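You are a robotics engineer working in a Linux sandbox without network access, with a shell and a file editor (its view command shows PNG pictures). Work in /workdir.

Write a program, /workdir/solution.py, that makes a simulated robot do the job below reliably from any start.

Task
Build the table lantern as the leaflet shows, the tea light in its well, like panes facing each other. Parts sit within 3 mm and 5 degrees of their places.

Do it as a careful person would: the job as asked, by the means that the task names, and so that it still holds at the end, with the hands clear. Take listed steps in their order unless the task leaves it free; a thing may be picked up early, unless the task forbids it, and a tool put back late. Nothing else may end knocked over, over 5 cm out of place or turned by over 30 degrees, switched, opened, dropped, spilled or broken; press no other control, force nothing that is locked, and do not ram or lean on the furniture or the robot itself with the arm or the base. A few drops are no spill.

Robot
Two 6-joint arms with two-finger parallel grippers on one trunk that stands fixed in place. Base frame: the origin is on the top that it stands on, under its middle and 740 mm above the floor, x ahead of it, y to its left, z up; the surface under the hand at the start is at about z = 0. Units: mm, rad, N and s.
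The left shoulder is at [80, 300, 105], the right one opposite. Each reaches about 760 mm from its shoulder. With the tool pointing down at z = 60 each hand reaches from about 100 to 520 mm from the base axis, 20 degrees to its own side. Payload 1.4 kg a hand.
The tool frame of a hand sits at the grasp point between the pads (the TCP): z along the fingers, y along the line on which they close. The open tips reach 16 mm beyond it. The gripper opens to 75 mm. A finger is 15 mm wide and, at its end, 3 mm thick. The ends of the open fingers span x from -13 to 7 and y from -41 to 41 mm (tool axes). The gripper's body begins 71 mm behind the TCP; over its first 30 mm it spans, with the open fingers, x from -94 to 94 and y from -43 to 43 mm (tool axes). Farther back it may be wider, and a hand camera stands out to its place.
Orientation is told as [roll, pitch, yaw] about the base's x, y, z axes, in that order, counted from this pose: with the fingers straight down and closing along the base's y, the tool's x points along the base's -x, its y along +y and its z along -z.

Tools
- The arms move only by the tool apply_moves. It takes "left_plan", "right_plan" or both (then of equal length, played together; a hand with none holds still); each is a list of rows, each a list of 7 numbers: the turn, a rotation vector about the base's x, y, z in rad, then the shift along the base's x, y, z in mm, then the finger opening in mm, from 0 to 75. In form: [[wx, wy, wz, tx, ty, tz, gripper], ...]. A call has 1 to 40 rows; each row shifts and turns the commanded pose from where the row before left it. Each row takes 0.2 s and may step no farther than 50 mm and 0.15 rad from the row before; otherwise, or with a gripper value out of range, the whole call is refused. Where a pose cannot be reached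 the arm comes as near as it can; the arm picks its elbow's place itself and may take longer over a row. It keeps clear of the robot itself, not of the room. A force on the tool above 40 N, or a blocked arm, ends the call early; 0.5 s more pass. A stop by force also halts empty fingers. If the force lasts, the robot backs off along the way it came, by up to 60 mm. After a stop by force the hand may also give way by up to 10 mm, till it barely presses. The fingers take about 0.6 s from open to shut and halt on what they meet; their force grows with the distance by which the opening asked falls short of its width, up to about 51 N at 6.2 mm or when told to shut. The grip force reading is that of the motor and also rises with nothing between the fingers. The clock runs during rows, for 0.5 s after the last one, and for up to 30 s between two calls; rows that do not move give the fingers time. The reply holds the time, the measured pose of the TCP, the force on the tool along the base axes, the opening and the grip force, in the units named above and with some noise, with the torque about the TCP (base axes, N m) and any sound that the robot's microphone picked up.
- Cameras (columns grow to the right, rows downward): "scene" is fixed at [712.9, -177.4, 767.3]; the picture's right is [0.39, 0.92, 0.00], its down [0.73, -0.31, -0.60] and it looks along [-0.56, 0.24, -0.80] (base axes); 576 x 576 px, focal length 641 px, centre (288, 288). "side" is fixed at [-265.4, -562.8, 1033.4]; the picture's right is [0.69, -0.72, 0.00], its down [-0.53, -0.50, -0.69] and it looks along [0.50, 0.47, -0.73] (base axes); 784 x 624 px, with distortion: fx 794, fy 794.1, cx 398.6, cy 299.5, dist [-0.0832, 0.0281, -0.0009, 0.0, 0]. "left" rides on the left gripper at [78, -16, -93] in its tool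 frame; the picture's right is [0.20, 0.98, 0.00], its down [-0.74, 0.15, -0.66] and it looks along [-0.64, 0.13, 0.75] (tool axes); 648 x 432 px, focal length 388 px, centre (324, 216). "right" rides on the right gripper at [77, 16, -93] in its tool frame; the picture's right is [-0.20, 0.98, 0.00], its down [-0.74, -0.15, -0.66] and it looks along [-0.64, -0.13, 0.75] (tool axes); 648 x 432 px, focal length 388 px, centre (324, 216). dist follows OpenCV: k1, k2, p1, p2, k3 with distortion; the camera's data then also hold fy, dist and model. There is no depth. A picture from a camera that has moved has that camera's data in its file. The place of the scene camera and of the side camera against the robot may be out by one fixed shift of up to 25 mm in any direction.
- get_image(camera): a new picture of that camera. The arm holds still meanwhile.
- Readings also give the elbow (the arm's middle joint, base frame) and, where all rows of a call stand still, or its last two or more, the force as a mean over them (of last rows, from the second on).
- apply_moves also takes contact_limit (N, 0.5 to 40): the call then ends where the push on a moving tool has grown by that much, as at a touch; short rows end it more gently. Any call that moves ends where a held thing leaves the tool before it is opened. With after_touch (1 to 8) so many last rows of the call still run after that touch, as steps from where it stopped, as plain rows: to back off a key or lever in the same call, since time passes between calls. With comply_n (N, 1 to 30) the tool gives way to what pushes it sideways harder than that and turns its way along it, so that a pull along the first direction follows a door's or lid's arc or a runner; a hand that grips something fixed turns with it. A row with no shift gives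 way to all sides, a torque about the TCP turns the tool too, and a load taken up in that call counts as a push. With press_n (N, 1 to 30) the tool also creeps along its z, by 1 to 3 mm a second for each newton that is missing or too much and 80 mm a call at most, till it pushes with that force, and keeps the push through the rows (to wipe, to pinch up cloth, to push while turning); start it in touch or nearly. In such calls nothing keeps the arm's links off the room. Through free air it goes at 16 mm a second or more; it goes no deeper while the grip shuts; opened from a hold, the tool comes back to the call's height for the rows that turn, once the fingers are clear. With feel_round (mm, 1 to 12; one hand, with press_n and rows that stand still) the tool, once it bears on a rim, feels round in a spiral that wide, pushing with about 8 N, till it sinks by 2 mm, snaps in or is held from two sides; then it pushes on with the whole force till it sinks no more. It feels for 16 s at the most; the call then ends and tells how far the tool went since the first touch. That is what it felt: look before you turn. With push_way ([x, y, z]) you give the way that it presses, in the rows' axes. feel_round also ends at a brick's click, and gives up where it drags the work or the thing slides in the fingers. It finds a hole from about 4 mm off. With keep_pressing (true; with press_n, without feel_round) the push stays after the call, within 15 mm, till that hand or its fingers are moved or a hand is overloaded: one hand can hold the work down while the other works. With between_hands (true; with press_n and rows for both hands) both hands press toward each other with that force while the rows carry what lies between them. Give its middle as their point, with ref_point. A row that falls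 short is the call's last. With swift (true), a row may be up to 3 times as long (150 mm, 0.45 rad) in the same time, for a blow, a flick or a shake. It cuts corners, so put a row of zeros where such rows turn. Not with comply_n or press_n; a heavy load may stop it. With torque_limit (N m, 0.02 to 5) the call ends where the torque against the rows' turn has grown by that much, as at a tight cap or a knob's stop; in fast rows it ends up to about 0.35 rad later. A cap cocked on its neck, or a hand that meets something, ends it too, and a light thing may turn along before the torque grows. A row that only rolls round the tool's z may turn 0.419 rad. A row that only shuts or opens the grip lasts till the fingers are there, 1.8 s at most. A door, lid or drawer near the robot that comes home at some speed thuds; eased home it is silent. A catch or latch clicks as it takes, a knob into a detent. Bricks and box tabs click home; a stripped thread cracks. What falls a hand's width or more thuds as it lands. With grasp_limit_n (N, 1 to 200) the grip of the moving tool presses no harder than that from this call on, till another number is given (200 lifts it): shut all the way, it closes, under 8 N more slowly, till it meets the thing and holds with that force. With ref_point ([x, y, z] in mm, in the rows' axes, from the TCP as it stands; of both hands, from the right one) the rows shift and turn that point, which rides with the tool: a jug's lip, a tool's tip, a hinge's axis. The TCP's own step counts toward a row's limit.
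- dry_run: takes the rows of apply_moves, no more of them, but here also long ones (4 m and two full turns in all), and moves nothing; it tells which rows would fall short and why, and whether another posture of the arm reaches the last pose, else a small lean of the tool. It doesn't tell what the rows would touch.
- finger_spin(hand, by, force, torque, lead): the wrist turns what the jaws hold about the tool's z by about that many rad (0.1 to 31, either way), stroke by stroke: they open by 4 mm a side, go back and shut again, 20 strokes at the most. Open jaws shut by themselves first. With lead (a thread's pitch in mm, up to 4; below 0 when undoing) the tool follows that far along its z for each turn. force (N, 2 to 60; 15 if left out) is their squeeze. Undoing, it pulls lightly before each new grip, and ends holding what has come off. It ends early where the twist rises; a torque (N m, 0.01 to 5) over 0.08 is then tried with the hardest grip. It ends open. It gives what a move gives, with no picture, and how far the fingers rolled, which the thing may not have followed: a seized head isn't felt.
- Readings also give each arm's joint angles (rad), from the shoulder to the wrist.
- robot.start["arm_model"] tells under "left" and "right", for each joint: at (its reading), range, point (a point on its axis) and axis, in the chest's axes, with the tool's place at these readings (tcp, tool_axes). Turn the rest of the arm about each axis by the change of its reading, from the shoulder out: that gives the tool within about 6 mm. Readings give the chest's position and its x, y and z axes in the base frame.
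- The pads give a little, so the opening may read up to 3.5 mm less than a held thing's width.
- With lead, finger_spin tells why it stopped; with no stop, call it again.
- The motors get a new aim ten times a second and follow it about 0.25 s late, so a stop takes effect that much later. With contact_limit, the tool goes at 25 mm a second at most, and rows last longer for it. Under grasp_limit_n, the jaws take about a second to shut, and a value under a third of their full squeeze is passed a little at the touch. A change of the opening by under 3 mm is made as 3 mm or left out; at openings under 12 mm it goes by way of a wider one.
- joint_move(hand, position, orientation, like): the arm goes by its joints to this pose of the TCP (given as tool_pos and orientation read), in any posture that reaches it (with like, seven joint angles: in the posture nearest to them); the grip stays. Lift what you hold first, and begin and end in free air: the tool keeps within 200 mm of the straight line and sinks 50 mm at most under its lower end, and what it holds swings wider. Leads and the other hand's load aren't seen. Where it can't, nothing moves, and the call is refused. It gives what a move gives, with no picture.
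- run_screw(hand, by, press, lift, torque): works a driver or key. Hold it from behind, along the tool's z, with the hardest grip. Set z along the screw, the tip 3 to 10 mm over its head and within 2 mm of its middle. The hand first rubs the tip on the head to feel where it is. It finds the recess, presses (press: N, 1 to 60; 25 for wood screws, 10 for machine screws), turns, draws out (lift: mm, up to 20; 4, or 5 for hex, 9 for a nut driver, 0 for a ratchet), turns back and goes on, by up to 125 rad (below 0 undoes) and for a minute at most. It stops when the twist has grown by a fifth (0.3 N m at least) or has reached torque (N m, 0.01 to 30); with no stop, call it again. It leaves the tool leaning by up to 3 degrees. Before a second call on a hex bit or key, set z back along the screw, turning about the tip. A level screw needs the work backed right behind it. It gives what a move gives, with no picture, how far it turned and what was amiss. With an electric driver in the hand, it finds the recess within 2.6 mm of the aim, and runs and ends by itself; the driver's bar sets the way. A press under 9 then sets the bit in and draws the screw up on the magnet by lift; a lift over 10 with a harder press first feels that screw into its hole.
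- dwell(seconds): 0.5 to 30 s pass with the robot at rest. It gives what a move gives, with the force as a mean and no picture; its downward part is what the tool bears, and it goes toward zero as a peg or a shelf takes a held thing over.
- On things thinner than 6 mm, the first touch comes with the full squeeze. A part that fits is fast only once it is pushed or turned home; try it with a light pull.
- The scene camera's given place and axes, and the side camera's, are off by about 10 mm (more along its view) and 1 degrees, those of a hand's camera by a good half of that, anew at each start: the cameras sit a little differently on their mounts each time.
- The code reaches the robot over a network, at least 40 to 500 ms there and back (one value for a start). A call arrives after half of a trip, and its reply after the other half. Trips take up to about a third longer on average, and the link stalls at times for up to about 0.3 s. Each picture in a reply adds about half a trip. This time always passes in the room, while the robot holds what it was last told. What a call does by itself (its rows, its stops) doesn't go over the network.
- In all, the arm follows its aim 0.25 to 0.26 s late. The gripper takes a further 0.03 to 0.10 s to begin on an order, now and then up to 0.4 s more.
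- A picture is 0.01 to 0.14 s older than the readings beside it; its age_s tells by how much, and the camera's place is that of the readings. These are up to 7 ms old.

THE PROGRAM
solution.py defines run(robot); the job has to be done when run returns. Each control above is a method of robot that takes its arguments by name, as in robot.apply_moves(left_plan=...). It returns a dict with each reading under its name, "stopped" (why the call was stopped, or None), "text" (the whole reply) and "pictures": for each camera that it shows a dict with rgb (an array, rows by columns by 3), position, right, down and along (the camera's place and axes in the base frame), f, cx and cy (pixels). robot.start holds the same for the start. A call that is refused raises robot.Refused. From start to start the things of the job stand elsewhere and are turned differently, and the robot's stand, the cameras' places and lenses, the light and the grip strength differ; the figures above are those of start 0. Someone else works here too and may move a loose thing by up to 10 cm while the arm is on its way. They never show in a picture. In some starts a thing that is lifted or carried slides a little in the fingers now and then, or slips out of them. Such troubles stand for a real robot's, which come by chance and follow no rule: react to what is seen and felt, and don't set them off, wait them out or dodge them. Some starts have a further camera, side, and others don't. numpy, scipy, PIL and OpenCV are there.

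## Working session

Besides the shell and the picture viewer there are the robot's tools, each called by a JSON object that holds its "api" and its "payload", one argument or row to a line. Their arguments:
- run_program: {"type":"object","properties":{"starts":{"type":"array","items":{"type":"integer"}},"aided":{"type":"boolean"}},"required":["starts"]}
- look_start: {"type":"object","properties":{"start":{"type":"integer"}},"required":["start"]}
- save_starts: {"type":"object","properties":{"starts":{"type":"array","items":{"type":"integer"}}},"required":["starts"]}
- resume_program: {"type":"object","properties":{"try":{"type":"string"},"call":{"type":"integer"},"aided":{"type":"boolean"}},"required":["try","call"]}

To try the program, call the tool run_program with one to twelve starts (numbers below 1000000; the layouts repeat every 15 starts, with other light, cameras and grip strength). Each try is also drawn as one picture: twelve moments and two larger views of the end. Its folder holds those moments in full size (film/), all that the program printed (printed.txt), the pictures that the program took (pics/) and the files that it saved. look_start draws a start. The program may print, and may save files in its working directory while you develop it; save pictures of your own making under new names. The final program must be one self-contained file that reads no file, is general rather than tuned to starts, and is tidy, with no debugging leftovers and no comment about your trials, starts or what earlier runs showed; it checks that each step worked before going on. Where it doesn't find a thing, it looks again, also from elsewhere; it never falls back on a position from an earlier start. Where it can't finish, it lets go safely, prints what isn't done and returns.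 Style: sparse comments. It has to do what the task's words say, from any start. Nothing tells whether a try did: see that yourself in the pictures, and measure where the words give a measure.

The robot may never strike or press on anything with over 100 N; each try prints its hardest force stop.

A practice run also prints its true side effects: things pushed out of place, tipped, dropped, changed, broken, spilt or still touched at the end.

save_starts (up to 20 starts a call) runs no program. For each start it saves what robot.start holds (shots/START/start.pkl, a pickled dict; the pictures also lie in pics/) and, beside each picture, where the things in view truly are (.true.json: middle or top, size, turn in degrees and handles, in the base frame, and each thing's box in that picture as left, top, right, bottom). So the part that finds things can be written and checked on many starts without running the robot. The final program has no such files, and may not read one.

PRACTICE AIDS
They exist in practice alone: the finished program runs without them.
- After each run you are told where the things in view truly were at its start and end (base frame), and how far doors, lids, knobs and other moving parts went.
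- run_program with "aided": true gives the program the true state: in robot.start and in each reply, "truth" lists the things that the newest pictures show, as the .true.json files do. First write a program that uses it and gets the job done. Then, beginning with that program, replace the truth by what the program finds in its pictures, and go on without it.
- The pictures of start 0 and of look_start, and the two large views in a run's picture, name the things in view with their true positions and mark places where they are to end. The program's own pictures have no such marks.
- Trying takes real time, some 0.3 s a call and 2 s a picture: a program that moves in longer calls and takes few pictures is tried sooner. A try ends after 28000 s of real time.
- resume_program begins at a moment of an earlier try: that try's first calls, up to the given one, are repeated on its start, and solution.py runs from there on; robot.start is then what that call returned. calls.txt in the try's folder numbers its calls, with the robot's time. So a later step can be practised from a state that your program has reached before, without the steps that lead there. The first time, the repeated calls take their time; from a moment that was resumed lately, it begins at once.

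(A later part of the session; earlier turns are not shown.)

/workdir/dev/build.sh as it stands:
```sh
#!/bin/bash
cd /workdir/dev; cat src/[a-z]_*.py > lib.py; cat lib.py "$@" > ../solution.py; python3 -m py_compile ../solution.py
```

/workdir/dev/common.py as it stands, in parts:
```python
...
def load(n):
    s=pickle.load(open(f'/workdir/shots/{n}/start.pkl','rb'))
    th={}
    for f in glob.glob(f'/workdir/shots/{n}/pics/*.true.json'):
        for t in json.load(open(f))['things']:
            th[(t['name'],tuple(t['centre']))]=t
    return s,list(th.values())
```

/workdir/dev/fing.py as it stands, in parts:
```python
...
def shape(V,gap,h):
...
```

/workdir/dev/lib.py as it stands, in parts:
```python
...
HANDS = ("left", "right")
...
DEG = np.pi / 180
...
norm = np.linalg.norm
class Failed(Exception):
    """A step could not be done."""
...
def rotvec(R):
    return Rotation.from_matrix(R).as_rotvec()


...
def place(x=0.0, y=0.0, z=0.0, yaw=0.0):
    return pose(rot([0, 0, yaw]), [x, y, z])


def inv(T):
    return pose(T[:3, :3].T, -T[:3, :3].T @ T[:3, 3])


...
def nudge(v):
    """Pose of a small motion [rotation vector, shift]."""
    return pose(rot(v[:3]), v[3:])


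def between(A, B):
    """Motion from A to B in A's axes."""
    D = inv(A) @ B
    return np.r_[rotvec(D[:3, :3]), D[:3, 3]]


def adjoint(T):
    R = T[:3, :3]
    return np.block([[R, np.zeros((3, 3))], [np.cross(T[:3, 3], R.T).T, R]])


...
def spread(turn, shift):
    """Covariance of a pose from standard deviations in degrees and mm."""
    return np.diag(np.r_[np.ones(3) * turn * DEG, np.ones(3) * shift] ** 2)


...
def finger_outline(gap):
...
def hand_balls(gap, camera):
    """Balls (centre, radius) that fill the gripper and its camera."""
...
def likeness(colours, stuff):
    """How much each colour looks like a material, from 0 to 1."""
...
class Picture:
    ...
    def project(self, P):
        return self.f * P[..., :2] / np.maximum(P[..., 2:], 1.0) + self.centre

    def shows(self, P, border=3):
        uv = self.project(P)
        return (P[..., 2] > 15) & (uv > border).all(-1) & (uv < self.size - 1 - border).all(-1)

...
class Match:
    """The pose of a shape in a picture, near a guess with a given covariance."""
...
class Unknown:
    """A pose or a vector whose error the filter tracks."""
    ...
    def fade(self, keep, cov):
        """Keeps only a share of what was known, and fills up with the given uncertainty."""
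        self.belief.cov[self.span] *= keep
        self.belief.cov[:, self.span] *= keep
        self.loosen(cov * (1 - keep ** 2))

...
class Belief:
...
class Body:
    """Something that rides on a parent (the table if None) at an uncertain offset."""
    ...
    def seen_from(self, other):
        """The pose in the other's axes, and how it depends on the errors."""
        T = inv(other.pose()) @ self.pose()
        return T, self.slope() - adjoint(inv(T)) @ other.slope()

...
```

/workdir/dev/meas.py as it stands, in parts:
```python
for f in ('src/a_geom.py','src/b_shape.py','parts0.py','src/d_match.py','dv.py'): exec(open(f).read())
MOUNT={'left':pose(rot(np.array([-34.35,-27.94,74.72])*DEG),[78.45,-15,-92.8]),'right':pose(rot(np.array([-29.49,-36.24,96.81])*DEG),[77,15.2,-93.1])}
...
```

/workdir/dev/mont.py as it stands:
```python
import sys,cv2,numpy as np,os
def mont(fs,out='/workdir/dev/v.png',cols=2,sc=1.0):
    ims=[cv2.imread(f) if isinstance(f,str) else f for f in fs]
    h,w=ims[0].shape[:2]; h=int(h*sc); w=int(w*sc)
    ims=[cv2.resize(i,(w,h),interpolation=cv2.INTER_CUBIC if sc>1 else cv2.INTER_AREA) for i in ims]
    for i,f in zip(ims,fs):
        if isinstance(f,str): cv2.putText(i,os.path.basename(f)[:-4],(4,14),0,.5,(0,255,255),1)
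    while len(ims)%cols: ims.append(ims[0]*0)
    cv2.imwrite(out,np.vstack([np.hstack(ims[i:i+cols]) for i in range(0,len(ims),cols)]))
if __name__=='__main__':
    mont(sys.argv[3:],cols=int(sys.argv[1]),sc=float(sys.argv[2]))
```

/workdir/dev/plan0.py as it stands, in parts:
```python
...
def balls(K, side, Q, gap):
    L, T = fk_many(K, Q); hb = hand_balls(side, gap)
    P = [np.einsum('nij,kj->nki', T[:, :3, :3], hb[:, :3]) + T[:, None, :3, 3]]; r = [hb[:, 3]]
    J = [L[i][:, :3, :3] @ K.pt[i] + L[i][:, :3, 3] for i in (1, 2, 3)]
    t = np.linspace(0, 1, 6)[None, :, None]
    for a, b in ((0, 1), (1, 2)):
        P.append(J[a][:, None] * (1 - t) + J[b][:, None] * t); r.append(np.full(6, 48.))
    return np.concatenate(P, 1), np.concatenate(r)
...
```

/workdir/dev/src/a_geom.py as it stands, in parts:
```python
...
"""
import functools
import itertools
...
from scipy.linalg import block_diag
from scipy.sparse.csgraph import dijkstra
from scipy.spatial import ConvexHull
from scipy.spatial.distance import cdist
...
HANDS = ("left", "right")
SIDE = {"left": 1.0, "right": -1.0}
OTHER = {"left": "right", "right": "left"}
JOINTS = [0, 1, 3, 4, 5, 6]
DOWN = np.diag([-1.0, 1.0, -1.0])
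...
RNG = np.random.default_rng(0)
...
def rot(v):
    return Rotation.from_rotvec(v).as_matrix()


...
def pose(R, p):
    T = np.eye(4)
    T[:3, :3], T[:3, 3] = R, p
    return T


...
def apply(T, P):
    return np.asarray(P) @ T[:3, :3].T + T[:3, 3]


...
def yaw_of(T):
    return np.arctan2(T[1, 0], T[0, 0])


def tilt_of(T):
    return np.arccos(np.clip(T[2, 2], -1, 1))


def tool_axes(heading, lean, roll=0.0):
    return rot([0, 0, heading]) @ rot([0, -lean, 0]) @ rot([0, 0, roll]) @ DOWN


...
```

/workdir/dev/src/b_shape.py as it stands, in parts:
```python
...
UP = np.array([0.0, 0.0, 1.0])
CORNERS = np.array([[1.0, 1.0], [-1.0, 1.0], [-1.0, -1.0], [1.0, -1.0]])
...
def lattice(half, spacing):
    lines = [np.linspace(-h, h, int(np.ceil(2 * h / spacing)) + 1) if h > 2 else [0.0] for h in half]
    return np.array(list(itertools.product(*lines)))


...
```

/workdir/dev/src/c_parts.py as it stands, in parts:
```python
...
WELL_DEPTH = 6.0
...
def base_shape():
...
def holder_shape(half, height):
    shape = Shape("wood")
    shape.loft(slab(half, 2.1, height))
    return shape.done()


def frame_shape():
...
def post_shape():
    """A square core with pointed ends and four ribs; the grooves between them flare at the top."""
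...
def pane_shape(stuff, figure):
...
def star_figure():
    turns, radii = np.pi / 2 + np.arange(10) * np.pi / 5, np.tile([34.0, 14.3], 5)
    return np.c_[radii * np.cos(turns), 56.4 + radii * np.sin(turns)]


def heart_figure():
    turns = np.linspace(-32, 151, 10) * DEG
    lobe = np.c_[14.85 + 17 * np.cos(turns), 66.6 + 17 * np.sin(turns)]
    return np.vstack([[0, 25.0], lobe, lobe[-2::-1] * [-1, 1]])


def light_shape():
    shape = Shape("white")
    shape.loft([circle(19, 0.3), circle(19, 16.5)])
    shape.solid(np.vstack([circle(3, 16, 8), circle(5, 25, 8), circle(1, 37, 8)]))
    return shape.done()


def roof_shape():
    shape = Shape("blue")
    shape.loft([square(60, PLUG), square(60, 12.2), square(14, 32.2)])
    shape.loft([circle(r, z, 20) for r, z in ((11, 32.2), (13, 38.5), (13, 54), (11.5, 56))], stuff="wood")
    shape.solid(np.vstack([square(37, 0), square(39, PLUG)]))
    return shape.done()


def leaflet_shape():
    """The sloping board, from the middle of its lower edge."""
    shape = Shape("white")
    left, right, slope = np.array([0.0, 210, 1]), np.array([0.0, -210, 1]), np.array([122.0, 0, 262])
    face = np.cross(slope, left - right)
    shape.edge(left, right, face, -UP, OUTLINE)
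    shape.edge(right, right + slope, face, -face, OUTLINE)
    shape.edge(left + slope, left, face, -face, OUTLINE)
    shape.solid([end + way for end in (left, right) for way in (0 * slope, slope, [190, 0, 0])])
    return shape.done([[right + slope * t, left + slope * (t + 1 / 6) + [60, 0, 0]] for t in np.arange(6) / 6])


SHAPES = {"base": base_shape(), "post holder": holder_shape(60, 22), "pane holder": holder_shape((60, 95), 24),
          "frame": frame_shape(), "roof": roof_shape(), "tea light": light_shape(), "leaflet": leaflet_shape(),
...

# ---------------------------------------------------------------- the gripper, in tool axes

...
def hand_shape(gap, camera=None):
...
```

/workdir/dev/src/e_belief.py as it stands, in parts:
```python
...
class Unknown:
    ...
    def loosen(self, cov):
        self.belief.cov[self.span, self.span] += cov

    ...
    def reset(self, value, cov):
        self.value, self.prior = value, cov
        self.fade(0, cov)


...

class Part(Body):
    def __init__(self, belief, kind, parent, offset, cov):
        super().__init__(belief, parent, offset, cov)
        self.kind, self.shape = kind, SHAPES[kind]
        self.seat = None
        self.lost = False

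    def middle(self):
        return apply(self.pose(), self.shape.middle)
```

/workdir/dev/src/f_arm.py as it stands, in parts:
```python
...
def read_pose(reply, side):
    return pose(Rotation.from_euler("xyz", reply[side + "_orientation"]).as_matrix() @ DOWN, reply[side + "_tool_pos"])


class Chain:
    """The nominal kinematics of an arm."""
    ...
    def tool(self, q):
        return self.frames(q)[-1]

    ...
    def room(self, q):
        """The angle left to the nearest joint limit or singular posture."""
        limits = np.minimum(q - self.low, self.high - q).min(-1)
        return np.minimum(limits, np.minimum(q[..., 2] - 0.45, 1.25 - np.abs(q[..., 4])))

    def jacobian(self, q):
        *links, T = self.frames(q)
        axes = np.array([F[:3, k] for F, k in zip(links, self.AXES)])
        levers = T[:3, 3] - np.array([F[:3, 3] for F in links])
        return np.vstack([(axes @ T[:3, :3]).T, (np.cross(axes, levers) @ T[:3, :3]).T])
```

```bash
cd /workdir/dev; python3 - <<'E'
import re
p='src/f_arm.py';s=open(p).read().rstrip()+'''


# Per joint, in degrees: zero error, gain error, sag and play; their usual size and their spread.
JOINT_ERROR = np.array([[0] * 6, [0] * 6, [0, 0.3, 0.4, 2.9, 0, 0], [0.14, 0.04, 0.02, 0.02, 0.1, 0.04]])
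JOINT_DOUBT = np.array([[0.7, 0.7, 0.7, 2.8, 2.8, 2.8], [0.2] * 6, [0.01, 0.2, 0.3, 2, 0.01, 0.01], [0.05] * 6])
STICK = np.array([4, 9, 4, 4, 5, 5]) * 1e-3
LEVER = np.array([400, 400, 330, 220, 170, 100.0])
WOBBLE = spread(0.12, 0.5)
OPEN = 75.0
LINK_BALLS = [np.array(balls, float) for balls in (
    [(0, 0, 35, 50), (20, 0, 105, 48)],
    [(0, 0, z, 40) for z in np.linspace(60, 264, 5)],
    [(58 * t - 58, 0, 14 + 238 * t, 38) for t in np.linspace(0, 0.8, 5)],
    [(0, 0, 0, 48), (0, 0, 74, 44), (-65, 0, 74, 42), (-50, 0, 30, 40)])]


def stride(way):
    """About how far the hand travels for a change of the joint angles."""
    return norm(way * LEVER, axis=-1)


def carry(F, balls):
    """Balls (centre, radius) that ride on a pose, or on a stack of poses."""
    centres = balls[:, :3] @ np.swapaxes(F[..., :3, :3], -1, -2) + F[..., None, :3, 3]
    return np.concatenate([centres, np.broadcast_to(balls[:, 3:], centres.shape[:-1] + (1,))], -1)


class Arm:
    """An arm with its errors: where the hand truly is for the joint angles that the motors read."""

    def __init__(self, robot, belief, side):
        self.robot, self.side = robot, side
        self.chain = Chain(robot.start["arm_model"][side], robot.start["chest position"])
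        self.command = read_pose(robot.start, side)
        self.q = self.first_q = self.chain.solve(self.command)
        self.play = np.zeros(6)
        self.gap = self.opening = float(np.clip(robot.start[side + "_finger_gap"], 0, OPEN))
        self.stand = Body(belief, None, place(*self.chain.foot), spread(0.8, (9, 9, 6)))
        self.joints = Unknown(belief, JOINT_ERROR.ravel() * DEG, np.diag((JOINT_DOUBT.ravel() * DEG) ** 2))
        self.hand = Body(belief, Body(belief, self, place(z=-1), spread(0.3, 1.2)), place(), WOBBLE)
        self.mount = inv(self.command) @ Picture(robot.start["pictures"][side]).told
        self.camera = Body(belief, self.hand, self.mount, spread(0.5, (4, 4, 7)))

    def terms(self, q):
        moments = np.zeros_like(q)
        weights = np.sin(np.cumsum(q[..., 1:4], -1)) * [1.22, 0.69, 0.165]
        moments[..., 3:0:-1] = np.cumsum(weights[..., ::-1], -1)
        return np.stack(np.broadcast_arrays(1.0, q - self.first_q, moments, -self.play), -2)

    def bias(self, q):
        return (self.terms(q) * self.joints.value.reshape(4, 6)).sum(-2)

    def origin(self):
        return self.stand.pose() @ place(*-self.chain.foot)

    def tip(self):
        return self.hand.parent.offset.value @ self.hand.offset.value

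    def pose(self):
        return self.origin() @ self.chain.tool(self.q + self.bias(self.q))

    def slope(self):
        H = adjoint(inv(self.pose()) @ self.stand.pose()) @ self.stand.slope()
        J = self.chain.jacobian(self.q + self.bias(self.q))
        H[:, self.joints.span] = np.hstack([J * term for term in self.terms(self.q)])
        return H

    def solve(self, T):
        """The readings at which the hand truly has this pose."""
        true = self.chain.solve(inv(self.origin()) @ T @ inv(self.tip()))
        return true - self.bias(true - self.bias(true))

    def posture(self, q):
        """The balls that fill the links, and the pose of the hand."""
        origin = self.origin()
        frames = [origin @ F for F in self.chain.frames(q + self.bias(q))]
        return np.concatenate([carry(F, b) for F, b in zip(frames, LINK_BALLS)], -2), frames[-1] @ self.tip()

    def gripper(self, gap):
        return hand_balls(round(gap), tuple(self.mount[:3, 3]))

    def sense(self, reading, aims=()):
        """Takes in a new reading; the aims on the way tell on which side of its play each joint lies."""
        travelled = 0.0
        for aim, slack in [(aim, 2 * STICK) for aim in aims] + [(self.chain.solve(reading), 0)]:
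            way = np.clip(self.q, aim - slack, aim + slack) - self.q
            self.q, self.play = self.q + way, np.clip(self.play + way / 0.002, -1, 1)
            travelled += stride(way)
        self.unsettle(np.exp(-travelled / 120))

    def unsettle(self, keep):
        self.hand.offset.value = nudge(between(place(), self.hand.offset.value) * keep)
        self.hand.offset.fade(keep, WOBBLE)

    def picture(self):
        picture = Picture(self.robot.get_image(camera=self.side)["pictures"][self.side])
        self.sense(picture.told @ inv(self.mount))
        return picture

    def send(self, aims, **options):
        """Commands the joint angles, one row for each."""
        for first in range(0, len(aims), 40):
            chunk, rows = np.array(aims[first:first + 40]), []
            for T in self.chain.tool(chunk):
                rows.append([*rotvec(T[:3, :3] @ self.command[:3, :3].T), *(T - self.command)[:3, 3], self.opening])
                self.command = T
            reply = self.robot.apply_moves(**{self.side + "_plan": np.round(rows, 6).tolist()}, **options)
            reading, self.gap = read_pose(reply, self.side), reply[self.side + "_finger_gap"]
            trouble = reply["stopped"] or next((key for key in reply if "out of reach" in key), None)
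            self.sense(reading, () if trouble else chunk)
            if trouble:
                self.command = reading
                raise Failed(f"the {self.side} arm stopped: {trouble}")

    def lead(self):
        return self.chain.solve(self.command) - self.q

    def fingers(self, opening, **options):
        self.opening = opening
        self.send([self.q + self.lead()] * 4, **options)

    def line(self, start, goal, step):
        way = between(start, goal)
        rows = int(np.ceil(max(norm(way[3:]), 250 * norm(way[:3]), 0.01) / step))
        return self.solve(np.array([start @ nudge(way * t) for t in np.linspace(0, 1, rows + 1)]))

    def glide(self, goal, step=6.0):
        """Moves the hand straight to a pose, each joint led by its friction. That also bounds the push."""
        path = self.line(self.hand.pose(), goal, step)
        if self.chain.room(path[1:]).min() < min(-0.01, self.chain.room(self.q) - 0.01):
            raise Failed(f"the {self.side} arm can't reach that far")
        way = np.diff(path, axis=0)
        sign, lead = np.sign(way), self.lead()
        ahead = sign * np.clip(sign * lead, 0.7 * STICK, 2.5 * STICK)
        self.send(path[1:] + np.where(np.abs(way) * len(way) > 6e-4, ahead, np.clip(lead, -STICK, STICK) / 2))


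'''
open(p,'w').write(s)
E
./build.sh; cat > t2.py <<'E'
exec(open('lib.py').read());exec(open('dv.py').read())
import sys
NAMES={'lantern base':'base','top frame':'frame','lantern roof':'roof','post holder':'post holder','pane holder':'pane holder','battery tea light':'tea light','grooved post':'post','star pane':'star pane','heart pane':'heart pane'}
for run in ('006_start3','006_start8','006_start10'):
    L=pickle.load(open(f'/workdir/runs/{run}/log.pkl','rb'))
    class R: start=L[0][1]
    B=Belief();arms={h:Arm(R,B,h) for h in HANDS}
    def fuse(m,guess,H):
        k=np.linalg.inv(np.eye(6)+m.info@spread(.05,.1));info=k@m.info
        B.fuse(H,info,k@m.drive-info@between(m.T,guess))
    for h,a in arms.items():
        pic=Picture(R.start['pictures'][h]);T,H=a.hand.seen_from(a.camera)
        m=Match(pic,finger_outline(75),T,H@B.cov@H.T);fuse(m,T,H)
        print(h,m.share,between(a.mount,a.camera.offset.value)/np.r_[[DEG]*3,1,1,1],pickle.load(open('fing.pkl','rb'))[1][(int(run[9:]),h)]/np.r_[[DEG]*3,1,1,1], np.sqrt(np.diag(H@B.cov@H.T))/np.r_[[DEG]*3,1,1,1])
    th={}
    for tag,r in L[len(L)//2:]:
        for t in r.get('truth') or []:
            if t['name'] in NAMES: th[(t['name'],round(t['centre'][0]/15),round(t['centre'][1]/15))]=t
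    print([(t['name'],t['centre'],t['yaw'],t['size']) for t in th.values()][:3],len(th))
E
python3 t2.py
```

```text
left 0.7438258071565446 [ -0.65  -0.     0.55  -0.8   -3.65 -10.51] [ -0.59   0.15   0.44  -1.1   -3.82 -10.2 ] [0.11 0.13 0.16 0.13 0.12 0.17]
right 0.9557291985784608 [-0.36  0.23 -0.04 -0.97 -1.69 -1.44] [-0.48  0.34 -0.07 -1.1  -1.95 -1.58] [0.1  0.11 0.14 0.12 0.12 0.15]
[('lantern base', [329.0, 26.0, 10.0], -87.0, [132.0, 132.0, 20.0]), ('grooved post', [356.0, 239.0, 77.0], -82.0, [18.0, 18.0, 132.0]), ('grooved post', [365.0, 175.0, 77.0], -82.0, [18.0, 18.0, 132.0])] 14
left 0.8900563580681521 [ 0.06 -0.4   0.02 -4.47  3.12  4.23] [-0.12 -0.45 -0.05 -4.37  2.91  4.19] [0.11 0.1  0.14 0.12 0.12 0.15]
right 0.9509169016414165 [ 0.42 -0.07 -0.49  0.88 -3.28  0.64] [ 0.26 -0.02 -0.5   0.91 -3.05  0.29] [0.1  0.11 0.13 0.12 0.12 0.14]
[('lantern base', [356.0, -6.0, 10.0], -102.0, [132.0, 132.0, 20.0]), ('grooved post', [350.0, 223.0, 77.0], -98.0, [18.0, 18.0, 132.0]), ('grooved post', [341.0, 159.0, 77.0], -98.0, [18.0, 18.0, 132.0])] 22
left 0.9212119448667732 [ 0.03 -0.58  0.14 -6.26  8.18 15.05] [-0.07 -0.78  0.21 -6.01  7.59 15.  ] [0.12 0.1  0.14 0.11 0.12 0.14]
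right 0.8760624263113307 [-0.11 -0.4  -0.07 -0.08 -6.82 10.72] [-0.28 -0.39 -0.08  0.08 -6.83 10.81] [0.09 0.11 0.13 0.12 0.12 0.13]
[('lantern base', [338.0, 5.0, 10.0], -93.0, [132.0, 132.0, 20.0]), ('grooved post', [358.0, 247.0, 77.0], -81.0, [18.0, 18.0, 132.0]), ('grooved post', [367.0, 186.0, 77.0], -82.0, [18.0, 18.0, 132.0])] 17
```

```bash
cd /workdir/dev; python3 - <<'E'
p='src/f_arm.py';s=open(p).read()
a=s.index('    def send(self');b=s.index('    def lead(self')
s=s[:a]+'''    def send(self, aims, **options):
        """Commands these joint angles in turn."""
        rows = []
        for T in self.chain.tool(np.array(aims)):
            turn, shift = rotvec(T[:3, :3] @ self.command[:3, :3].T), (T - self.command)[:3, 3]
            count = int(max(norm(turn) / 0.14, norm(shift) / 45)) + 1
            rows += [np.r_[turn / count, shift / count, self.opening].round(6).tolist()] * count
            self.command = T
        for first in range(0, len(rows), 40):
            reply = self.robot.apply_moves(**{self.side + "_plan": rows[first:first + 40]}, **options)
            reading, self.gap = read_pose(reply, self.side), reply[self.side + "_finger_gap"]
            trouble = reply["stopped"] or next((key for key in reply if "out of reach" in key), None)
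            if trouble:
                self.sense(reading)
                self.command = reading
                raise Failed(f"the {self.side} arm stopped: {trouble}")
        self.sense(reading, aims)

'''+s[b:]
s=s.replace("LEVER = np.array([400, 400, 330, 220, 170, 100.0])","LEVER = np.array([400, 400, 330, 240, 200, 170.0])")
open(p,'w').write(s)

p='src/c_parts.py';s=open(p).read()
a=s.index('def leaflet_shape');b=s.index('SHAPES = ')
s=s[:a]+s[b:]
a=s.index('SHAPES = ');b=s.index('# ---------------------------------------------------------------- the gripper')
s=s[:a]+'''PAD = np.array([-2.0, 0.0, 10.0])


def grasp(point, lean, heading=0.0):
    """The tool's pose that puts the pads at a point of a part; angles in degrees."""
    R = tool_axes(heading * DEG, lean * DEG)
    return pose(R, point - R @ PAD)


def over(height, lean):
    """The height of the pads when the fingertips end at the given one."""
    return height + 6 * np.cos(lean * DEG) + 8 * abs(np.sin(lean * DEG))


class Kind:
    """A sort of part: how it looks, how it may lie on the table and how it is held.

    turns: how many turns about its z look alike; grasps: pairs of a cost and a tool pose.
    """

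    def __init__(self, name, shape, turns, tipped=(), width=0, opening=0, force=0, grasps=()):
        self.name, self.shape, self.width, self.opening, self.force = name, shape, width, opening, force
        self.turns = np.array([place(yaw=2 * np.pi * k / turns) for k in range(turns)])
        self.costs, self.grasps = np.array([g[0] for g in grasps]), np.array([g[1] for g in grasps])
        tips = [nudge([angle * DEG, 0, 0, 0, 0, 0]) @ place(*-shape.middle) for angle in (0, *tipped)]
        self.rests = [place()] + [place(z=-apply(T, shape.points)[:, 2].min()) @ T for T in tips[1:]]


PANE_GRASPS = [(abs(x) / 100 + abs(depth - 26) / 80 + lean / 150, grasp((x, 0, 108 - depth), lean))
               for lean in range(20, 70, 8) for depth in (16, 26, 36) for x in (-26, -10, 6)]
BASE = Kind("base", base_shape(), 4)
POST_HOLDER = Kind("post holder", holder_shape(60, 22), 4)
PANE_HOLDER = Kind("pane holder", holder_shape((60, 95), 24), 2)
LIGHT = Kind("tea light", light_shape(), 24, (), 38, 62, 20,
             [(abs(lean - 10) / 40, grasp((0, 0, over(WELL_DEPTH + 1.5, lean)), lean)) for lean in range(0, 50, 10)])
POST = Kind("post", post_shape(), 4, (90,), 18, 42, 35,
            [(abs(z - 88) / 80 + abs(lean - 25) / 50, grasp((0, 0, z), lean))
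             for lean in range(15, 130, 10) for z in (45, 70, 88, 104)])
STAR = Kind("star pane", pane_shape("yellow", star_figure()), 2, (90,), 3, 26, 35, PANE_GRASPS)
HEART = Kind("heart pane", pane_shape("red", heart_figure()), 2, (90,), 3, 26, 35, PANE_GRASPS)
FRAME = Kind("top frame", frame_shape(), 4, (), 26, 50, 50,
             [(abs(x) / 50 + lean / 60, grasp((x, y, over(2, lean)), lean))
              for lean in range(5, 60, 7) for x in (-18, 0, 18) for y in (-53, 53)])
ROOF = Kind("roof", roof_shape(), 4, (), 26, 54, 50,
            [(lean / 60, grasp((0, 0, over(37, lean)), lean, heading))
             for lean in range(5, 60, 7) for heading in range(0, 90, 15)])


'''+s[b:]
open(p,'w').write(s)

p='src/a_geom.py';s=open(p).read()
s=s.replace("from scipy.sparse.csgraph import dijkstra\n","")
s=s.replace('''SIDE = {"left": 1.0, "right": -1.0}
OTHER = {"left": "right", "right": "left"}
''','')
s=s.replace("    return rot([0, 0, heading]) @ rot([0, -lean, 0]) @ rot([0, 0, roll]) @ DOWN",
 '''    return Rotation.from_euler("ZYZ", np.stack([heading, -lean, roll], -1)).as_matrix() @ DOWN''')
s=s.replace('''    T = np.eye(4)
    T[:3, :3], T[:3, 3] = R, p
''','''    T = np.zeros(R.shape[:-2] + (4, 4))
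    T[..., :3, :3], T[..., :3, 3], T[..., 3, 3] = R, p, 1
''')
open(p,'w').write(s)

p='src/e_belief.py';s=open(p).read()
a=s.index('class Part(Body)')
s=s[:a]+'''class Part(Body):
    """unrest: how far it may have shifted unseen; lost: the last good look didn't show it."""

    def __init__(self, belief, kind, parent=None, offset=place(z=-500), cov=spread(1, 1)):
        super().__init__(belief, parent, offset, cov)
        self.kind, self.unrest, self.lost = kind, 2 * cov, parent is None
        self.seat = None

    def middle(self):
        return apply(self.pose(), self.kind.shape.middle)

    def points(self):
        return apply(self.pose(), self.kind.shape.points)

    def root(self):
        return self.parent if isinstance(self.parent, Part) else self

    def missing(self):
        return self.lost or self.root().lost


'''
open(p,'w').write(s)
E
cat > src/g_space.py <<'E'
# ---------------------------------------------------------------- free space

MARGIN = 20.0
POLE = np.array([(0, 0, 20, 58)] + [(-10, 0, z, 46) for z in range(70, 700, 50)], float)


def steps(a, b, length):
    return np.linspace(a, b, int(stride(b - a) / length) + 2)


class Space:
    """What an arm has to keep clear of. hand: balls that ride on it; floor: the least height for the hand."""

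    def __init__(self, arm, hand, boxes, balls, floor):
        self.arm, self.hand, self.balls, self.floor = arm, hand, balls, floor
        poses = np.array([inv(T) for T, _ in boxes], np.float32)
        self.axes, self.shifts = poses[:, :3, :3].transpose(1, 2, 0), poses[:, :3, 3].T[:, None]
        self.halves = np.array([half for _, half in boxes], np.float32).T[:, None]

    def clearance(self, Q, fingers=0.0):
        """The least distance for each posture; the fingers count as so much farther away."""
        links, T = self.arm.posture(Q)
        hand = carry(T, self.hand)
        hand[:, self.hand[:, 3] < 9, 3] -= fingers
        moving = np.concatenate([links[:, 3:], hand], 1)
        P = moving[..., :3].reshape(-1, 3).astype(np.float32)
        to_boxes = np.sqrt((np.maximum(np.abs(P @ self.axes + self.shifts) - self.halves, 0) ** 2).sum(0).min(1))
        to_balls = (cdist(P, self.balls[:, :3]) - self.balls[:, 3]).min(1)
        around = np.minimum(np.minimum(to_boxes, to_balls), P[:, 2]).reshape(len(Q), -1) - moving[..., 3]
        bulk, trunk = hand[:, self.hand[:, 3] > 9, None], links[:, None, :7]
        own = norm(bulk[..., :3] - trunk[..., :3], axis=3) - bulk[..., 3] - trunk[..., 3] + 8
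        return np.min([around.min(1), own.min((1, 2)), (hand[..., 2] - hand[..., 3]).min(1) - self.floor,
                       300 * self.arm.chain.room(Q)], 0)

    def route(self, start, goal):
        """Joint angles to pass on a free way, from two random trees; None if there is none."""
        ends = np.array([start, goal])
        tight = self.clearance(ends) - 2

        def reach(a, b):
            Q = steps(a, b, 12)
            need = np.minimum((tight + 0.2 * stride(Q[:, None] - ends)).min(1), MARGIN)
            for first in range(1, len(Q), 12):
                blocked = np.flatnonzero(self.clearance(Q[first:first + 12]) < need[first:first + 12])
                if len(blocked):
                    return Q[first + blocked[0] - 1], False
            return b, True

        def grow(tree, target):
            branch = tree[stride(np.array([branch[-1] for branch in tree]) - target).argmin()]
            end, arrived = reach(branch[-1], target)
            tree.append(branch + [end])
            return arrived

        trees = [[start]], [[goal]]
        for k in range(700):
            if grow(trees[k % 2], trees[1 - k % 2][-1][-1]):
                path = trees[0][-1] + trees[1][-1][-2::-1]
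                break
            above = place(*RNG.normal([0, 0, 70], [30, 30, 40])) @ self.arm.posture(ends[k % 2])[1]
            anywhere = RNG.normal(start + (goal - start) * RNG.random(), 0.25 + k / 1000)
            target = RNG.normal(self.arm.solve(above), 0.1) if RNG.random() < 0.5 else anywhere
            grow(trees[k % 2], np.clip(target, self.arm.chain.low + 0.1, self.arm.chain.high - 0.1))
        else:
            return None
        for _ in range(30 if len(path) > 2 else 0):
            i, j = np.sort(RNG.choice(len(path) - 1, 2, replace=False))
            a, b = (path[k] + (path[k + 1] - path[k]) * RNG.random() for k in (i, j))
            if reach(a, b)[1]:
                path = path[:i + 1] + [a, b] + path[j + 1:]
        return path

    def travel(self, goal):
        """Goes there on a free way, slowly near things and at both ends."""
        path = self.route(self.arm.q, goal)
        if path is None:
            raise Failed(f"no free way for the {self.arm.side} arm")
        Q = np.vstack([steps(a, b, 8) for a, b in zip(path, path[1:])])
        lengths = stride(np.diff(Q, axis=0, prepend=Q[:1]))
        gone = np.cumsum(lengths)
        pace = np.minimum(np.clip(self.clearance(Q), 10, 34), 6 + 3 * np.sqrt(np.minimum(gone, gone[-1] - gone)))
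        time = np.cumsum(lengths / pace)
        ticks = np.linspace(0, time[-1], int(time[-1]) + 2)[1:]
        self.arm.send(np.transpose([np.interp(ticks, time, angles) for angles in Q.T]))


E
cat > src/h_view.py <<'E'
# ---------------------------------------------------------------- seeing

ON_TABLE = spread((0.05, 0.05, 5), (7, 7, 0.05))
GRID_STEP = 4.0
GRID = np.stack(np.meshgrid(np.arange(-40, 700, GRID_STEP), np.arange(-520, 520, GRID_STEP), indexing="ij"), -1)


def in_axes(cov, T):
    """The covariance of a motion, as it acts on something that rides at T."""
    return adjoint(inv(T)) @ cov @ adjoint(inv(T)).T


class Links:
    """An arm's links, as something that hides things."""

    def __init__(self, balls):
        self.balls = balls

    def hides(self, eye, P, grow):
        rays, centres = P - eye, self.balls[:, :3] - eye
        along, length = rays @ centres.T, (rays * rays).sum(1)[:, None]
        t = np.clip(along / length, 0, 1)
        return ((centres * centres).sum(1) - 2 * t * along + t * t * length < (self.balls[:, 3] + grow) ** 2).any(1)


def arm_blockers(arm, q, gap):
    links, T = arm.posture(q)
    return [(Links(links), place(), 0), (hand_shape(round(gap), tuple(arm.mount[:3, 3])), T, 2.0)]


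def unhidden(eye, P, blockers):
    keep = np.arange(len(P))
    for shape, T, grow in blockers:
        keep = keep[~shape.hides(apply(inv(T), eye), apply(inv(T), P[keep]), grow)]
    return keep


@functools.cache
def footprints(kind, rest):
    """For each turn on the table: the pose, and masks of the part and of a band around it."""
    cells = np.stack(np.meshgrid(*[np.arange(-36, 37) * GRID_STEP] * 2, [-1.0], indexing="ij"), -1).reshape(-1, 3)
    masks = []
    for yaw in np.arange(0, 360 / (1 if rest else len(kind.turns)), 15 if rest else 10):
        T = place(yaw=yaw * DEG) @ kind.rests[rest]
        inside = kind.shape.hides(apply(inv(T), UP * 1e5), apply(inv(T), cells)).reshape(73, 73).astype(np.float32)
        band = cv2.dilate(inside, np.ones((11, 11))) - cv2.dilate(inside, np.ones((3, 3)))
        masks.append((T, inside / max(inside.sum(), 1), band / max(band.sum(), 1)))
    return masks


class View:
    """One picture from a hand camera, and what it tells about the parts."""

    def __init__(self, world, arm):
        self.world, self.belief, self.arm, self.picture = world, world.belief, arm, arm.picture()

    def blockers(self, but=None):
        other = self.world.other(self.arm)
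        own = hand_shape(round(self.arm.gap)), self.arm.hand.pose(), 1.0
        return [own] + arm_blockers(other, other.q, other.gap) + self.world.blockers(but)

    def colours(self, P, but=None):
        """Which of the points are in sight, and their colours."""
        camera = self.arm.camera.pose()
        C = apply(inv(camera), P)
        seen = np.flatnonzero(self.picture.shows(C))
        seen = seen[unhidden(camera[:3, 3], P[seen], self.blockers(but))]
        columns, rows = self.picture.project(C[seen]).round().astype(int).T
        return seen, self.picture.rgb[rows, columns]

    def match(self, part, extra=0.0):
        T, H = part.seen_from(self.arm.camera)
        back = inv(self.arm.camera.pose())
        blockers = [(shape, back @ U, grow) for shape, U, grow in self.blockers(part)]
        return Match(self.picture, part.kind.shape, T, H @ self.belief.cov @ H.T + spread(0.1, 0.2) + extra, blockers)

    def fuse(self, body, match):
        T, H = body.seen_from(self.arm.camera)
        share = np.linalg.inv(np.eye(6) + match.info @ spread(0.06, 0.12))
        self.belief.fuse(H, share @ match.info, share @ (match.drive - match.info @ between(match.T, T)))

    def find_fingers(self):
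        """The open fingers show how the camera sits on the hand."""
        T, H = self.arm.hand.seen_from(self.arm.camera)
        match = Match(self.picture, finger_outline(self.arm.gap), T, H @ self.belief.cov @ H.T, tries=600)
        if match.share > 0.6:
            self.fuse(self.arm.hand, match)
        return match.share > 0.6

    def track(self, part, wary):
        match = self.match(part)
        if match.size < 6:
            return 0.0
        if wary or match.share < 0.6:
            wide = self.match(part, part.unrest)
            if wide.share > 0.6 and wide.support > max(1.06 * match.support + 1.5, 12):
                part.offset.loosen(part.unrest)
                match = wide
        if match.share > 0.55 and (match.support > 12 or not part.lost):
            self.fuse(part, match)
            part.lost = False
            return match.support
        part.lost |= match.size > 20 and match.share < 0.4
        return 0.0

    def spots(self, part):
        """Poses on the table that the colours speak for, the best first."""
        found = []
        for rest in range(len(part.kind.rests)):
            height = apply(part.kind.rests[rest], part.kind.shape.points)[:, 2].max()
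            seen, colours = self.colours(np.c_[GRID.reshape(-1, 2), np.full(GRID.size // 2, min(0.6 * height, 12))])
            stuff, table = np.zeros((2, *GRID.shape[:2]), np.float32)
            stuff.flat[seen], table.flat[seen] = likeness(colours, part.kind.shape.stuff), likeness(colours, "table")
            if part.kind in (BASE, PANE_HOLDER):
                stuff.flat[seen] = np.maximum(stuff.flat[seen], likeness(colours, "red") + likeness(colours, "blue"))
            masks = footprints(part.kind, rest)
            scores = np.array([cv2.filter2D(stuff - table, -1, inside).clip(0) * cv2.filter2D(table, -1, band)
                               for _, inside, band in masks])
            best = scores.max(0)
            for cell in zip(*np.nonzero((best > 0.2) & (best == cv2.dilate(best, np.ones((9, 9)))))):
                found.append((best[cell], place(*GRID[cell]) @ masks[scores[:, *cell].argmax()][0], rest))
        return sorted(found, key=lambda spot: -spot[0])[:3]

    def search(self, part):
        """Looks for a lost part, with whatever stands in it, all over the table."""
        before = part.parent, part.offset.value
        members = [other for other in self.world.parts if other.parent is part]
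        best = 0.62, None, None
        for _, T, rest in self.spots(part):
            cov = in_axes(4 * ON_TABLE, part.kind.rests[rest])
            part.parent, part.offset.value, part.lost = None, T, False
            match = self.match(part, cov)
            part.offset.value = self.arm.camera.pose() @ match.T
            matches = [self.match(each) for each in [part] + members]
            share = sum(m.support for m in matches) / (sum(m.size for m in matches) + 1)
            whole = self.picture.shows(apply(match.T, part.kind.shape.points)).mean() > 0.7
            if whole and min(share, matches[0].share) > best[0]:
                best = share, part.offset.value, rest
            part.parent, part.offset.value, part.lost = *before, True
        _, T, rest = best
        if T is not None:
            upright = T @ inv(part.kind.rests[rest])
            part.parent, part.offset.value, part.lost, part.seat = None, T, False, None
            part.unrest = in_axes(ON_TABLE, part.kind.rests[rest])
            match = self.match(part)
            level = place(*upright[:2, 3], yaw=yaw_of(upright)) @ part.kind.rests[rest]
            part.offset.reset(level, in_axes(spread((0.1, 0.1, 20), (60, 60, 0.1)), part.kind.rests[rest]))
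            self.fuse(part, match)


E
```

```text
(no output)
```

```bash
cd /workdir/dev; python3 - <<'E'
p='src/h_view.py';s=open(p).read()
s=s.replace('''        return Match(self.picture, part.kind.shape, T, H @ self.belief.cov @ H.T + spread(0.1, 0.2) + extra, blockers)
''','''        cov = H @ self.belief.cov @ H.T + spread(0.1, 0.2) + extra
        if part.kind in (STAR, HEART) and abs(part.votes) < 25:
            star, heart = (Match(self.picture, kind.shape, T, cov, blockers) for kind in (STAR, HEART))
            part.votes += (star.support - heart.support) * (max(star.share, heart.share) > 0.6)
            part.kind = STAR if part.votes > 0 else HEART
        return Match(self.picture, part.kind.shape, T, cov, blockers)
''')
open(p,'w').write(s)
p='src/e_belief.py';s=open(p).read()
s=s.replace("        self.seat = None\n","        self.seat, self.votes = None, 0.0\n")
open(p,'w').write(s)
p='src/f_arm.py';s=open(p).read()
s=s.replace('''        self.mount = inv(self.command) @ Picture(robot.start["pictures"][side]).told
''','''        self.lens = Picture(robot.start["pictures"][side])
        self.mount = inv(self.command) @ self.lens.told
''')
open(p,'w').write(s)
E
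cat > src/i_world.py <<'E'
# ---------------------------------------------------------------- the work table

TALLEST = 150.0
PATCHES = [(330, 70), (390, 210), (180, 150), (220, 10), (260, 320), (470, 80), (430, 370), (110, 70)]


class World:
    """The arms and the parts, as far as they are known."""

    def __init__(self, robot):
        self.belief = belief = Belief()
        self.arms = [Arm(robot, belief, side) for side in HANDS]
        self.parts = [Part(belief, kind) for kind in (FRAME, ROOF, BASE, POST_HOLDER, PANE_HOLDER, LIGHT)]
        self.frame, self.roof, self.base, post_holder, pane_holder, self.light = self.parts
        self.parts += [Part(belief, POST, post_holder, place(*corner * 32, 11), spread((0.4, 0.4, 1.5), (0.5, 0.5, 0.2)))
                       for corner in CORNERS]
        self.parts += [Part(belief, STAR, pane_holder, place(0, y, 10), spread((2.5, 0.3, 0.7), (1, 0.6, 0.2)))
                       for y in (-67.5, -22.5, 22.5, 67.5)]
        self.far_side = 470.0
        self.floor = TALLEST

    def other(self, arm):
        return self.arms[arm is self.arms[0]]

    def blockers(self, but=None):
        return [(part.kind.shape, part.pose(), 0.8) for part in self.parts if part is not but and not part.missing()]

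    def hand(self, arm, gap=None):
        """The balls of a gripper and its load, or of the empty gripper at the given gap."""
        loads = [carry(part.offset.value, part.kind.shape.balls) for part in self.parts if part.parent is arm.hand]
        return np.vstack([arm.gripper(arm.gap)] + loads) if gap is None else arm.gripper(gap)

    def balls(self, arm, q, hand):
        links, T = arm.posture(q)
        return np.concatenate([links, carry(T, hand)], -2).reshape(-1, 4)

    def space(self, arm, gap=None, but=None, alone=False, also=()):
        boxes = [(part.pose() @ place(*middle), half) for part in self.parts for middle, half in part.kind.shape.boxes
                 if part is not but and part.root().parent is None]
        # The leaflet stands behind the kit and slopes away.
        boxes.append((pose(rot([0, 0.4, 0]), [self.far_side, 0, 0]) @ place(200, 0, 150), (200, 340, 160)))
        other = self.other(arm)
        balls = [POLE, *also] + ([] if alone else [self.balls(other, other.q, self.hand(other))])
        return Space(arm, self.hand(arm, gap), boxes, np.vstack(balls), self.floor)

    def look(self, arm, wary=()):
        """Updates all parts in sight; tells how well each was seen."""
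        view, seen = View(self, arm), {}
        for part in sorted(self.parts, key=lambda part: (part.root() is not part, part in wary)):
            part.offset.loosen(part.unrest * 0.01 ** 2)
            seen[part] = 0.0 if part.root().lost and part.root() is not part else view.track(part, part in wary)
        for part in self.parts:
            if part.lost:
                view.search(part)
        return seen

    def view(self, arm, points, distance, steep, across=None, blockers=None, also=()):
        """Takes a camera to where it sees the points well, if possible across another line of sight."""
        count, target, other = 8000, points.mean(0), self.other(arm)
        x, y, _ = target - arm.chain.foot
        R = tool_axes(np.arctan2(y, x) + RNG.uniform(-1.7, 1.7, count), *RNG.uniform([-0.3, -2], [1.2, 2], (count, 2)).T)
        mount = arm.camera.offset.value
        sight, far = R @ mount[:3, :3] @ [0.02, -0.17, 0.985], RNG.uniform(0.8, 1.5, count)
        tools = pose(R, target - sight * far[:, None] * distance - R @ mount[:3, 3])
        Q = arm.solve(tools)
        cost = 2 * np.abs(np.arcsin(-sight[:, 2]) - steep * DEG) + 2 * np.abs(far - 1) + stride(Q - arm.q) / 1500
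        if across is not None:
            cost += 1.5 * (sight[:, :2] @ across[:2] / norm(across[:2]) / norm(sight[:, :2], axis=1)) ** 2
        order = np.argsort(cost)
        order = order[arm.chain.room(Q[order]) > 0.12][:400]
        space = self.space(arm, also=also)
        order = order[space.clearance(Q[order]) > MARGIN + 5][:40] if len(order) else order
        blockers = blockers or self.blockers() + arm_blockers(other, other.q, other.gap)
        for k in order:
            camera = tools[k] @ mount
            shown = points[arm.lens.shows(apply(inv(camera), points), 15)]
            fingers = hand_shape(round(arm.gap)), tools[k], 1.0
            cost[k] -= 5 * len(unhidden(camera[:3, 3], shown, blockers + [fingers])) / len(points)
        for k in sorted(order, key=lambda k: cost[k])[:3]:
            with contextlib.suppress(Failed):
                return self.space(arm).travel(Q[k])
        raise Failed(f"the {arm.side} camera can't get a view")

    def park(self, arm):
        x, y, _ = arm.chain.foot
        self.space(arm).travel(arm.solve(pose(tool_axes(np.sign(y) * 0.4, 0.4), [x + 290, 1.4 * y, 240])))

    def rise(self, arm):
        """Straight up, till the hand is above everything."""
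        T = arm.hand.pose()
        x, y, _ = T[:3, 3] - arm.chain.foot
        arm.glide(pose(rot(np.array([y, -x, 0]) / np.hypot(x, y) * 0.28) @ T[:3, :3], [*T[:2, 3], TALLEST + 45]), 15)

    def scan(self, arm, spot):
        with contextlib.suppress(Failed):
            self.view(arm, lattice((80, 80, 0), 54) + [*spot[:2], 20], RNG.uniform(300, 360), RNG.uniform(48, 62))
            self.look(arm)

    def survey(self):
        """Finds all parts, and with them the errors of both arms."""
        for arm in self.arms:
            self.rise(arm)
            arm.fingers(OPEN)
        for arm in self.arms:
            self.park(arm)
            if not any(View(self, arm).find_fingers() for _ in range(3)):
                raise Failed(f"the {arm.side} camera doesn't show its fingers")
        for arm in self.arms:
            for x, y in PATCHES[:4]:
                self.scan(arm, (x, np.copysign(y, arm.chain.foot[1])))
            self.park(arm)
        self.find(self.parts)
        for unknown in self.belief.unknowns:
            unknown.loosen(unknown.prior * 0.04 ** 2)

    def find(self, parts):
        """Looks for missing parts where they last were, then all over the table."""
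        spots = [(x, sign * y) for x, y in PATCHES * 2 for sign in (1, -1)]
        spots[:0] = [part.middle() for part in parts if part.missing() and part.middle()[2] > 0][:2] * 2
        for spot in spots:
            if any(part.missing() for part in parts):
                self.floor = TALLEST
                arm = min(self.arms, key=lambda arm: abs(arm.chain.foot[1] - spot[1]) + 1000 * (arm.opening < 1))
                self.park(self.other(arm))
                self.scan(arm, spot)
        self.floor = -50.0
        self.far_side = max(part.points()[:, 0].max() for part in self.parts if part.parent is None) + 15
        for part in parts:
            if part.missing():
                raise Failed(f"can't find the {part.kind.name}")


E
sed -i 's/^import functools/import contextlib\nimport functools/' src/a_geom.py
cat > debug.py <<'E'
# ---- development only
import pickle, time, os, traceback
np.set_printoptions(precision=2, suppress=True, linewidth=220)
U6 = np.r_[[DEG] * 3, 1, 1, 1]
TN = {'lantern base': 'base', 'top frame': 'top frame', 'lantern roof': 'roof', 'post holder': 'post holder', 'pane holder': 'pane holder', 'battery tea light': 'tea light', 'grooved post': 'post', 'star pane': 'star pane', 'heart pane': 'heart pane'}
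class DBG:
    n = 0; calls = 0; clock = 0; truth = None; t0 = time.time(); f = None; world = None
def log(*a):
    if DBG.f is None: DBG.f = open('log.txt', 'w'); os.makedirs('ov', exist_ok=True)
    print('[%d %.0fs]' % (DBG.calls, DBG.clock), *a, file=DBG.f, flush=True)
class Tap:
    def __init__(s, robot): s.robot = robot; s.start = robot.start; s.Refused = robot.Refused
    def __getattr__(s, name):
        def f(**kw):
            r = getattr(s.robot, name)(**kw); DBG.calls += 1; DBG.clock = r.get('clock', DBG.clock); DBG.last = r
            if name == 'get_image': DBG.truth = r.get('truth')
            else:
                odd = {k: v for k, v in r.items() if not k.startswith(('left_', 'right_', 'chest')) and k not in ('clock', 'text', 'pictures', 'truth') and v}
                if odd: log('REPLY', odd)
            return r
        return f
def wrap(cls, name, after=None, before=None):
    g = getattr(cls, name)
    def f(self, *a, **k):
        c = before(self, *a, **k) if before else None
        try: r = g(self, *a, **k)
        except Failed as e:
            log('  FAILED in', name, e); raise
        if after: after(self, r, c, *a, **k)
        return r
    setattr(cls, name, f)
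def _vinit(v, r, c, *a): v.ms = {}; v.notes = []; DBG.view = v
wrap(View, '__init__', _vinit)
wrap(View, 'match', lambda v, r, c, part, *a: v.ms.__setitem__(part, r))
def _fuse0(v, body, m):
    v.ms[body] = m; T, H = body.seen_from(v.arm.camera); d = between(T, m.T)
    S = H @ v.belief.cov @ H.T + spread(.06, .12); chi = d @ np.linalg.solve(np.eye(6) + m.info @ S, m.info @ d)
    nm = body.kind.name[:6] if hasattr(body, 'kind') else 'fingers'
    v.notes.append('%s %.2f/%d' % (nm, m.share, m.size) + (' chi%d %s' % (chi, (d / U6).round(1)) if chi > 20 else ''))
wrap(View, 'fuse', None, _fuse0)
def _look(w, r, c, arm, wary=()):
    v = DBG.view; pic = v.picture; sc = 2
    im = cv2.resize(np.clip(255 * (pic.rgb[..., ::-1] / 255) ** .8, 0, 255).astype('uint8'), None, fx=sc, fy=sc, interpolation=cv2.INTER_CUBIC)
    for m in v.ms.values():
        if not hasattr(m, 'edges'): continue
        e = m.edges
        for u, a, l, f in zip(pic.project(apply(m.T, e.P)), e.along, e.length, m.fit):
            q = [tuple((((u + s * a * min(l, 30) * .25) + .5) * sc * 16 - 8).astype(int).tolist()) for s in (-1, 1)]
            cv2.line(im, *q, (0, 255, 0) if f > .4 else (255, 255, 0) if f > .15 else (0, 0, 255), 1, cv2.LINE_AA, 4)
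    bad = ['!%s %.2f/%d' % (p.kind.name[:6], m.share, m.size) for p, m in v.ms.items() if not r.get(p) and m.size > 6]
    log('look', arm.side, '; '.join(v.notes + bad), 'LOST:' * any(p.lost for p in w.parts), *[p.kind.name for p in w.parts if p.lost])
    cv2.imwrite('ov/%03d.jpg' % DBG.calls, im)
wrap(World, 'look', _look)
def _trav0(s, goal): return time.time(), DBG.clock
wrap(Space, 'travel', lambda s, r, c, goal: log('travel', s.arm.side, s.arm.hand.pose()[:3, 3].round(), 'q', goal, 'rt %.1f dt %.1f' % (time.time() - c[0], DBG.clock - c[1])), _trav0)
wrap(World, 'view')
def _gl(arm, r, c, goal, *a, **k):
    T = arm.hand.pose(); log('  glide', arm.side, 'z %.1f' % T[2, 3], 'err', (T - goal)[:3, 3].round(1), (rotvec(T[:3, :3] @ goal[:3, :3].T) / DEG).round(1), 'lead', (arm.lead() * 1000).round(), 'F', DBG.last.get(arm.side + '_force'), 'gap', arm.gap)
wrap(Arm, 'glide', _gl)
wrap(Arm, 'fingers', lambda arm, r, c, o, **k: log('fingers', arm.side, o, '->', arm.gap, DBG.last[arm.side + '_grasp_force']))
def dump(w):
    for p in w.parts:
        T = p.pose(); H = p.slope(); log('   ', p.kind.name, p.middle().round(1), 'yaw %.1f tilt %.1f' % (yaw_of(T) / DEG, tilt_of(T) / DEG), 'lost' * p.lost, 'votes %d' % p.votes if p.votes else '')
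    for a in w.arms: log('   ', a.side, (a.joints.value.reshape(4, 6) / DEG).round(2).tolist(), between(place(*a.chain.foot), a.stand.pose()) / U6)
E
cat > p6.py <<'E'
def run(robot):
    w = World(Tap(robot))
    try: w.survey()
    except Exception: log(traceback.format_exc())
    dump(w); print('rt', time.time() - DBG.t0)
E
./build.sh debug.py p6.py
```

```text
(no output)
```

{"api": "run_program", "payload": {
  "starts": [3],
  "aided": true
}}

```text
start 3: the program crashed; ended at 60 s after 25 calls; force stops 0; side effects: none; picture: runs/008_start3/film.png
truly, at the start (base frame, mm): lantern base middle [329.0, 26.0, 10.0], turned -87.0 degrees; grooved post middle [356.0, 239.0, 77.0], turned -82.0 degrees; grooved post middle [365.0, 175.0, 77.0], turned -82.0 degrees; grooved post middle [428.0, 184.0, 77.0], turned -82.0 degrees; grooved post middle [419.0, 248.0, 77.0], turned -82.0 degrees; star pane middle [391.0, -113.0, 64.0], turned -1.0 degrees; heart pane middle [390.0, -158.0, 64.0], turned -1.0 degrees; star pane middle [389.0, -203.0, 64.0], turned -1.0 degrees; heart pane middle [388.0, -248.0, 64.0], turned -1.0 degrees; battery tea light middle [161.0, 7.0, 19.0], turned -81.0 degrees; top frame middle [158.0, 144.0, 8.0], turned -99.0 degrees; lantern roof middle [103.0, -115.0, 28.0], turned -98.0 degrees; pane holder middle [390.0, -180.0, 12.0], turned -91.0 degrees; post holder middle [392.0, 212.0, 11.0], turned -82.0 degrees; leaflet middle [610.0, 102.0, 133.0], turned -92.0 degrees
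truly, at the end (base frame, mm): lantern base middle [329.0, 26.0, 10.0], turned -87.0 degrees; grooved post middle [356.0, 239.0, 77.0], turned -82.0 degrees; grooved post middle [365.0, 175.0, 77.0], turned -82.0 degrees; grooved post middle [428.0, 184.0, 77.0], turned -82.0 degrees; grooved post middle [419.0, 248.0, 77.0], turned -82.0 degrees; star pane middle [391.0, -113.0, 64.0], turned -1.0 degrees; heart pane middle [390.0, -158.0, 64.0], turned -1.0 degrees; star pane middle [389.0, -203.0, 64.0], turned -1.0 degrees; heart pane middle [388.0, -248.0, 64.0], turned -1.0 degrees; battery tea light middle [161.0, 7.0, 19.0], turned -81.0 degrees; top frame middle [158.0, 144.0, 8.0], turned -99.0 degrees; lantern roof middle [103.0, -115.0, 28.0], turned -98.0 degrees; pane holder middle [390.0, -180.0, 12.0], turned -91.0 degrees; post holder middle [392.0, 212.0, 11.0], turned -82.0 degrees; leaflet middle [610.0, 102.0, 133.0], turned -92.0 degrees
Traceback (most recent call last):
  File "solution.py", line 1317, in run
    dump(w); print('rt', time.time() - DBG.t0)
    ~~~~^^^
  File "solution.py", line 1311, in dump
    T = p.pose(); H = p.slope(); log('   ', p.kind.name, p.middle().round(1), 'yaw %.1f tilt %.1f' % (yaw_of(T) / DEG, tilt_of(T) / DEG), 'lost' * p.lost, 'votes %d' % p.votes if p.votes else '')
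                                                                                                                                          ~~~~~~~^~~~~~~~
TypeError: can't multiply sequence by non-int of type 'numpy.bool'
```

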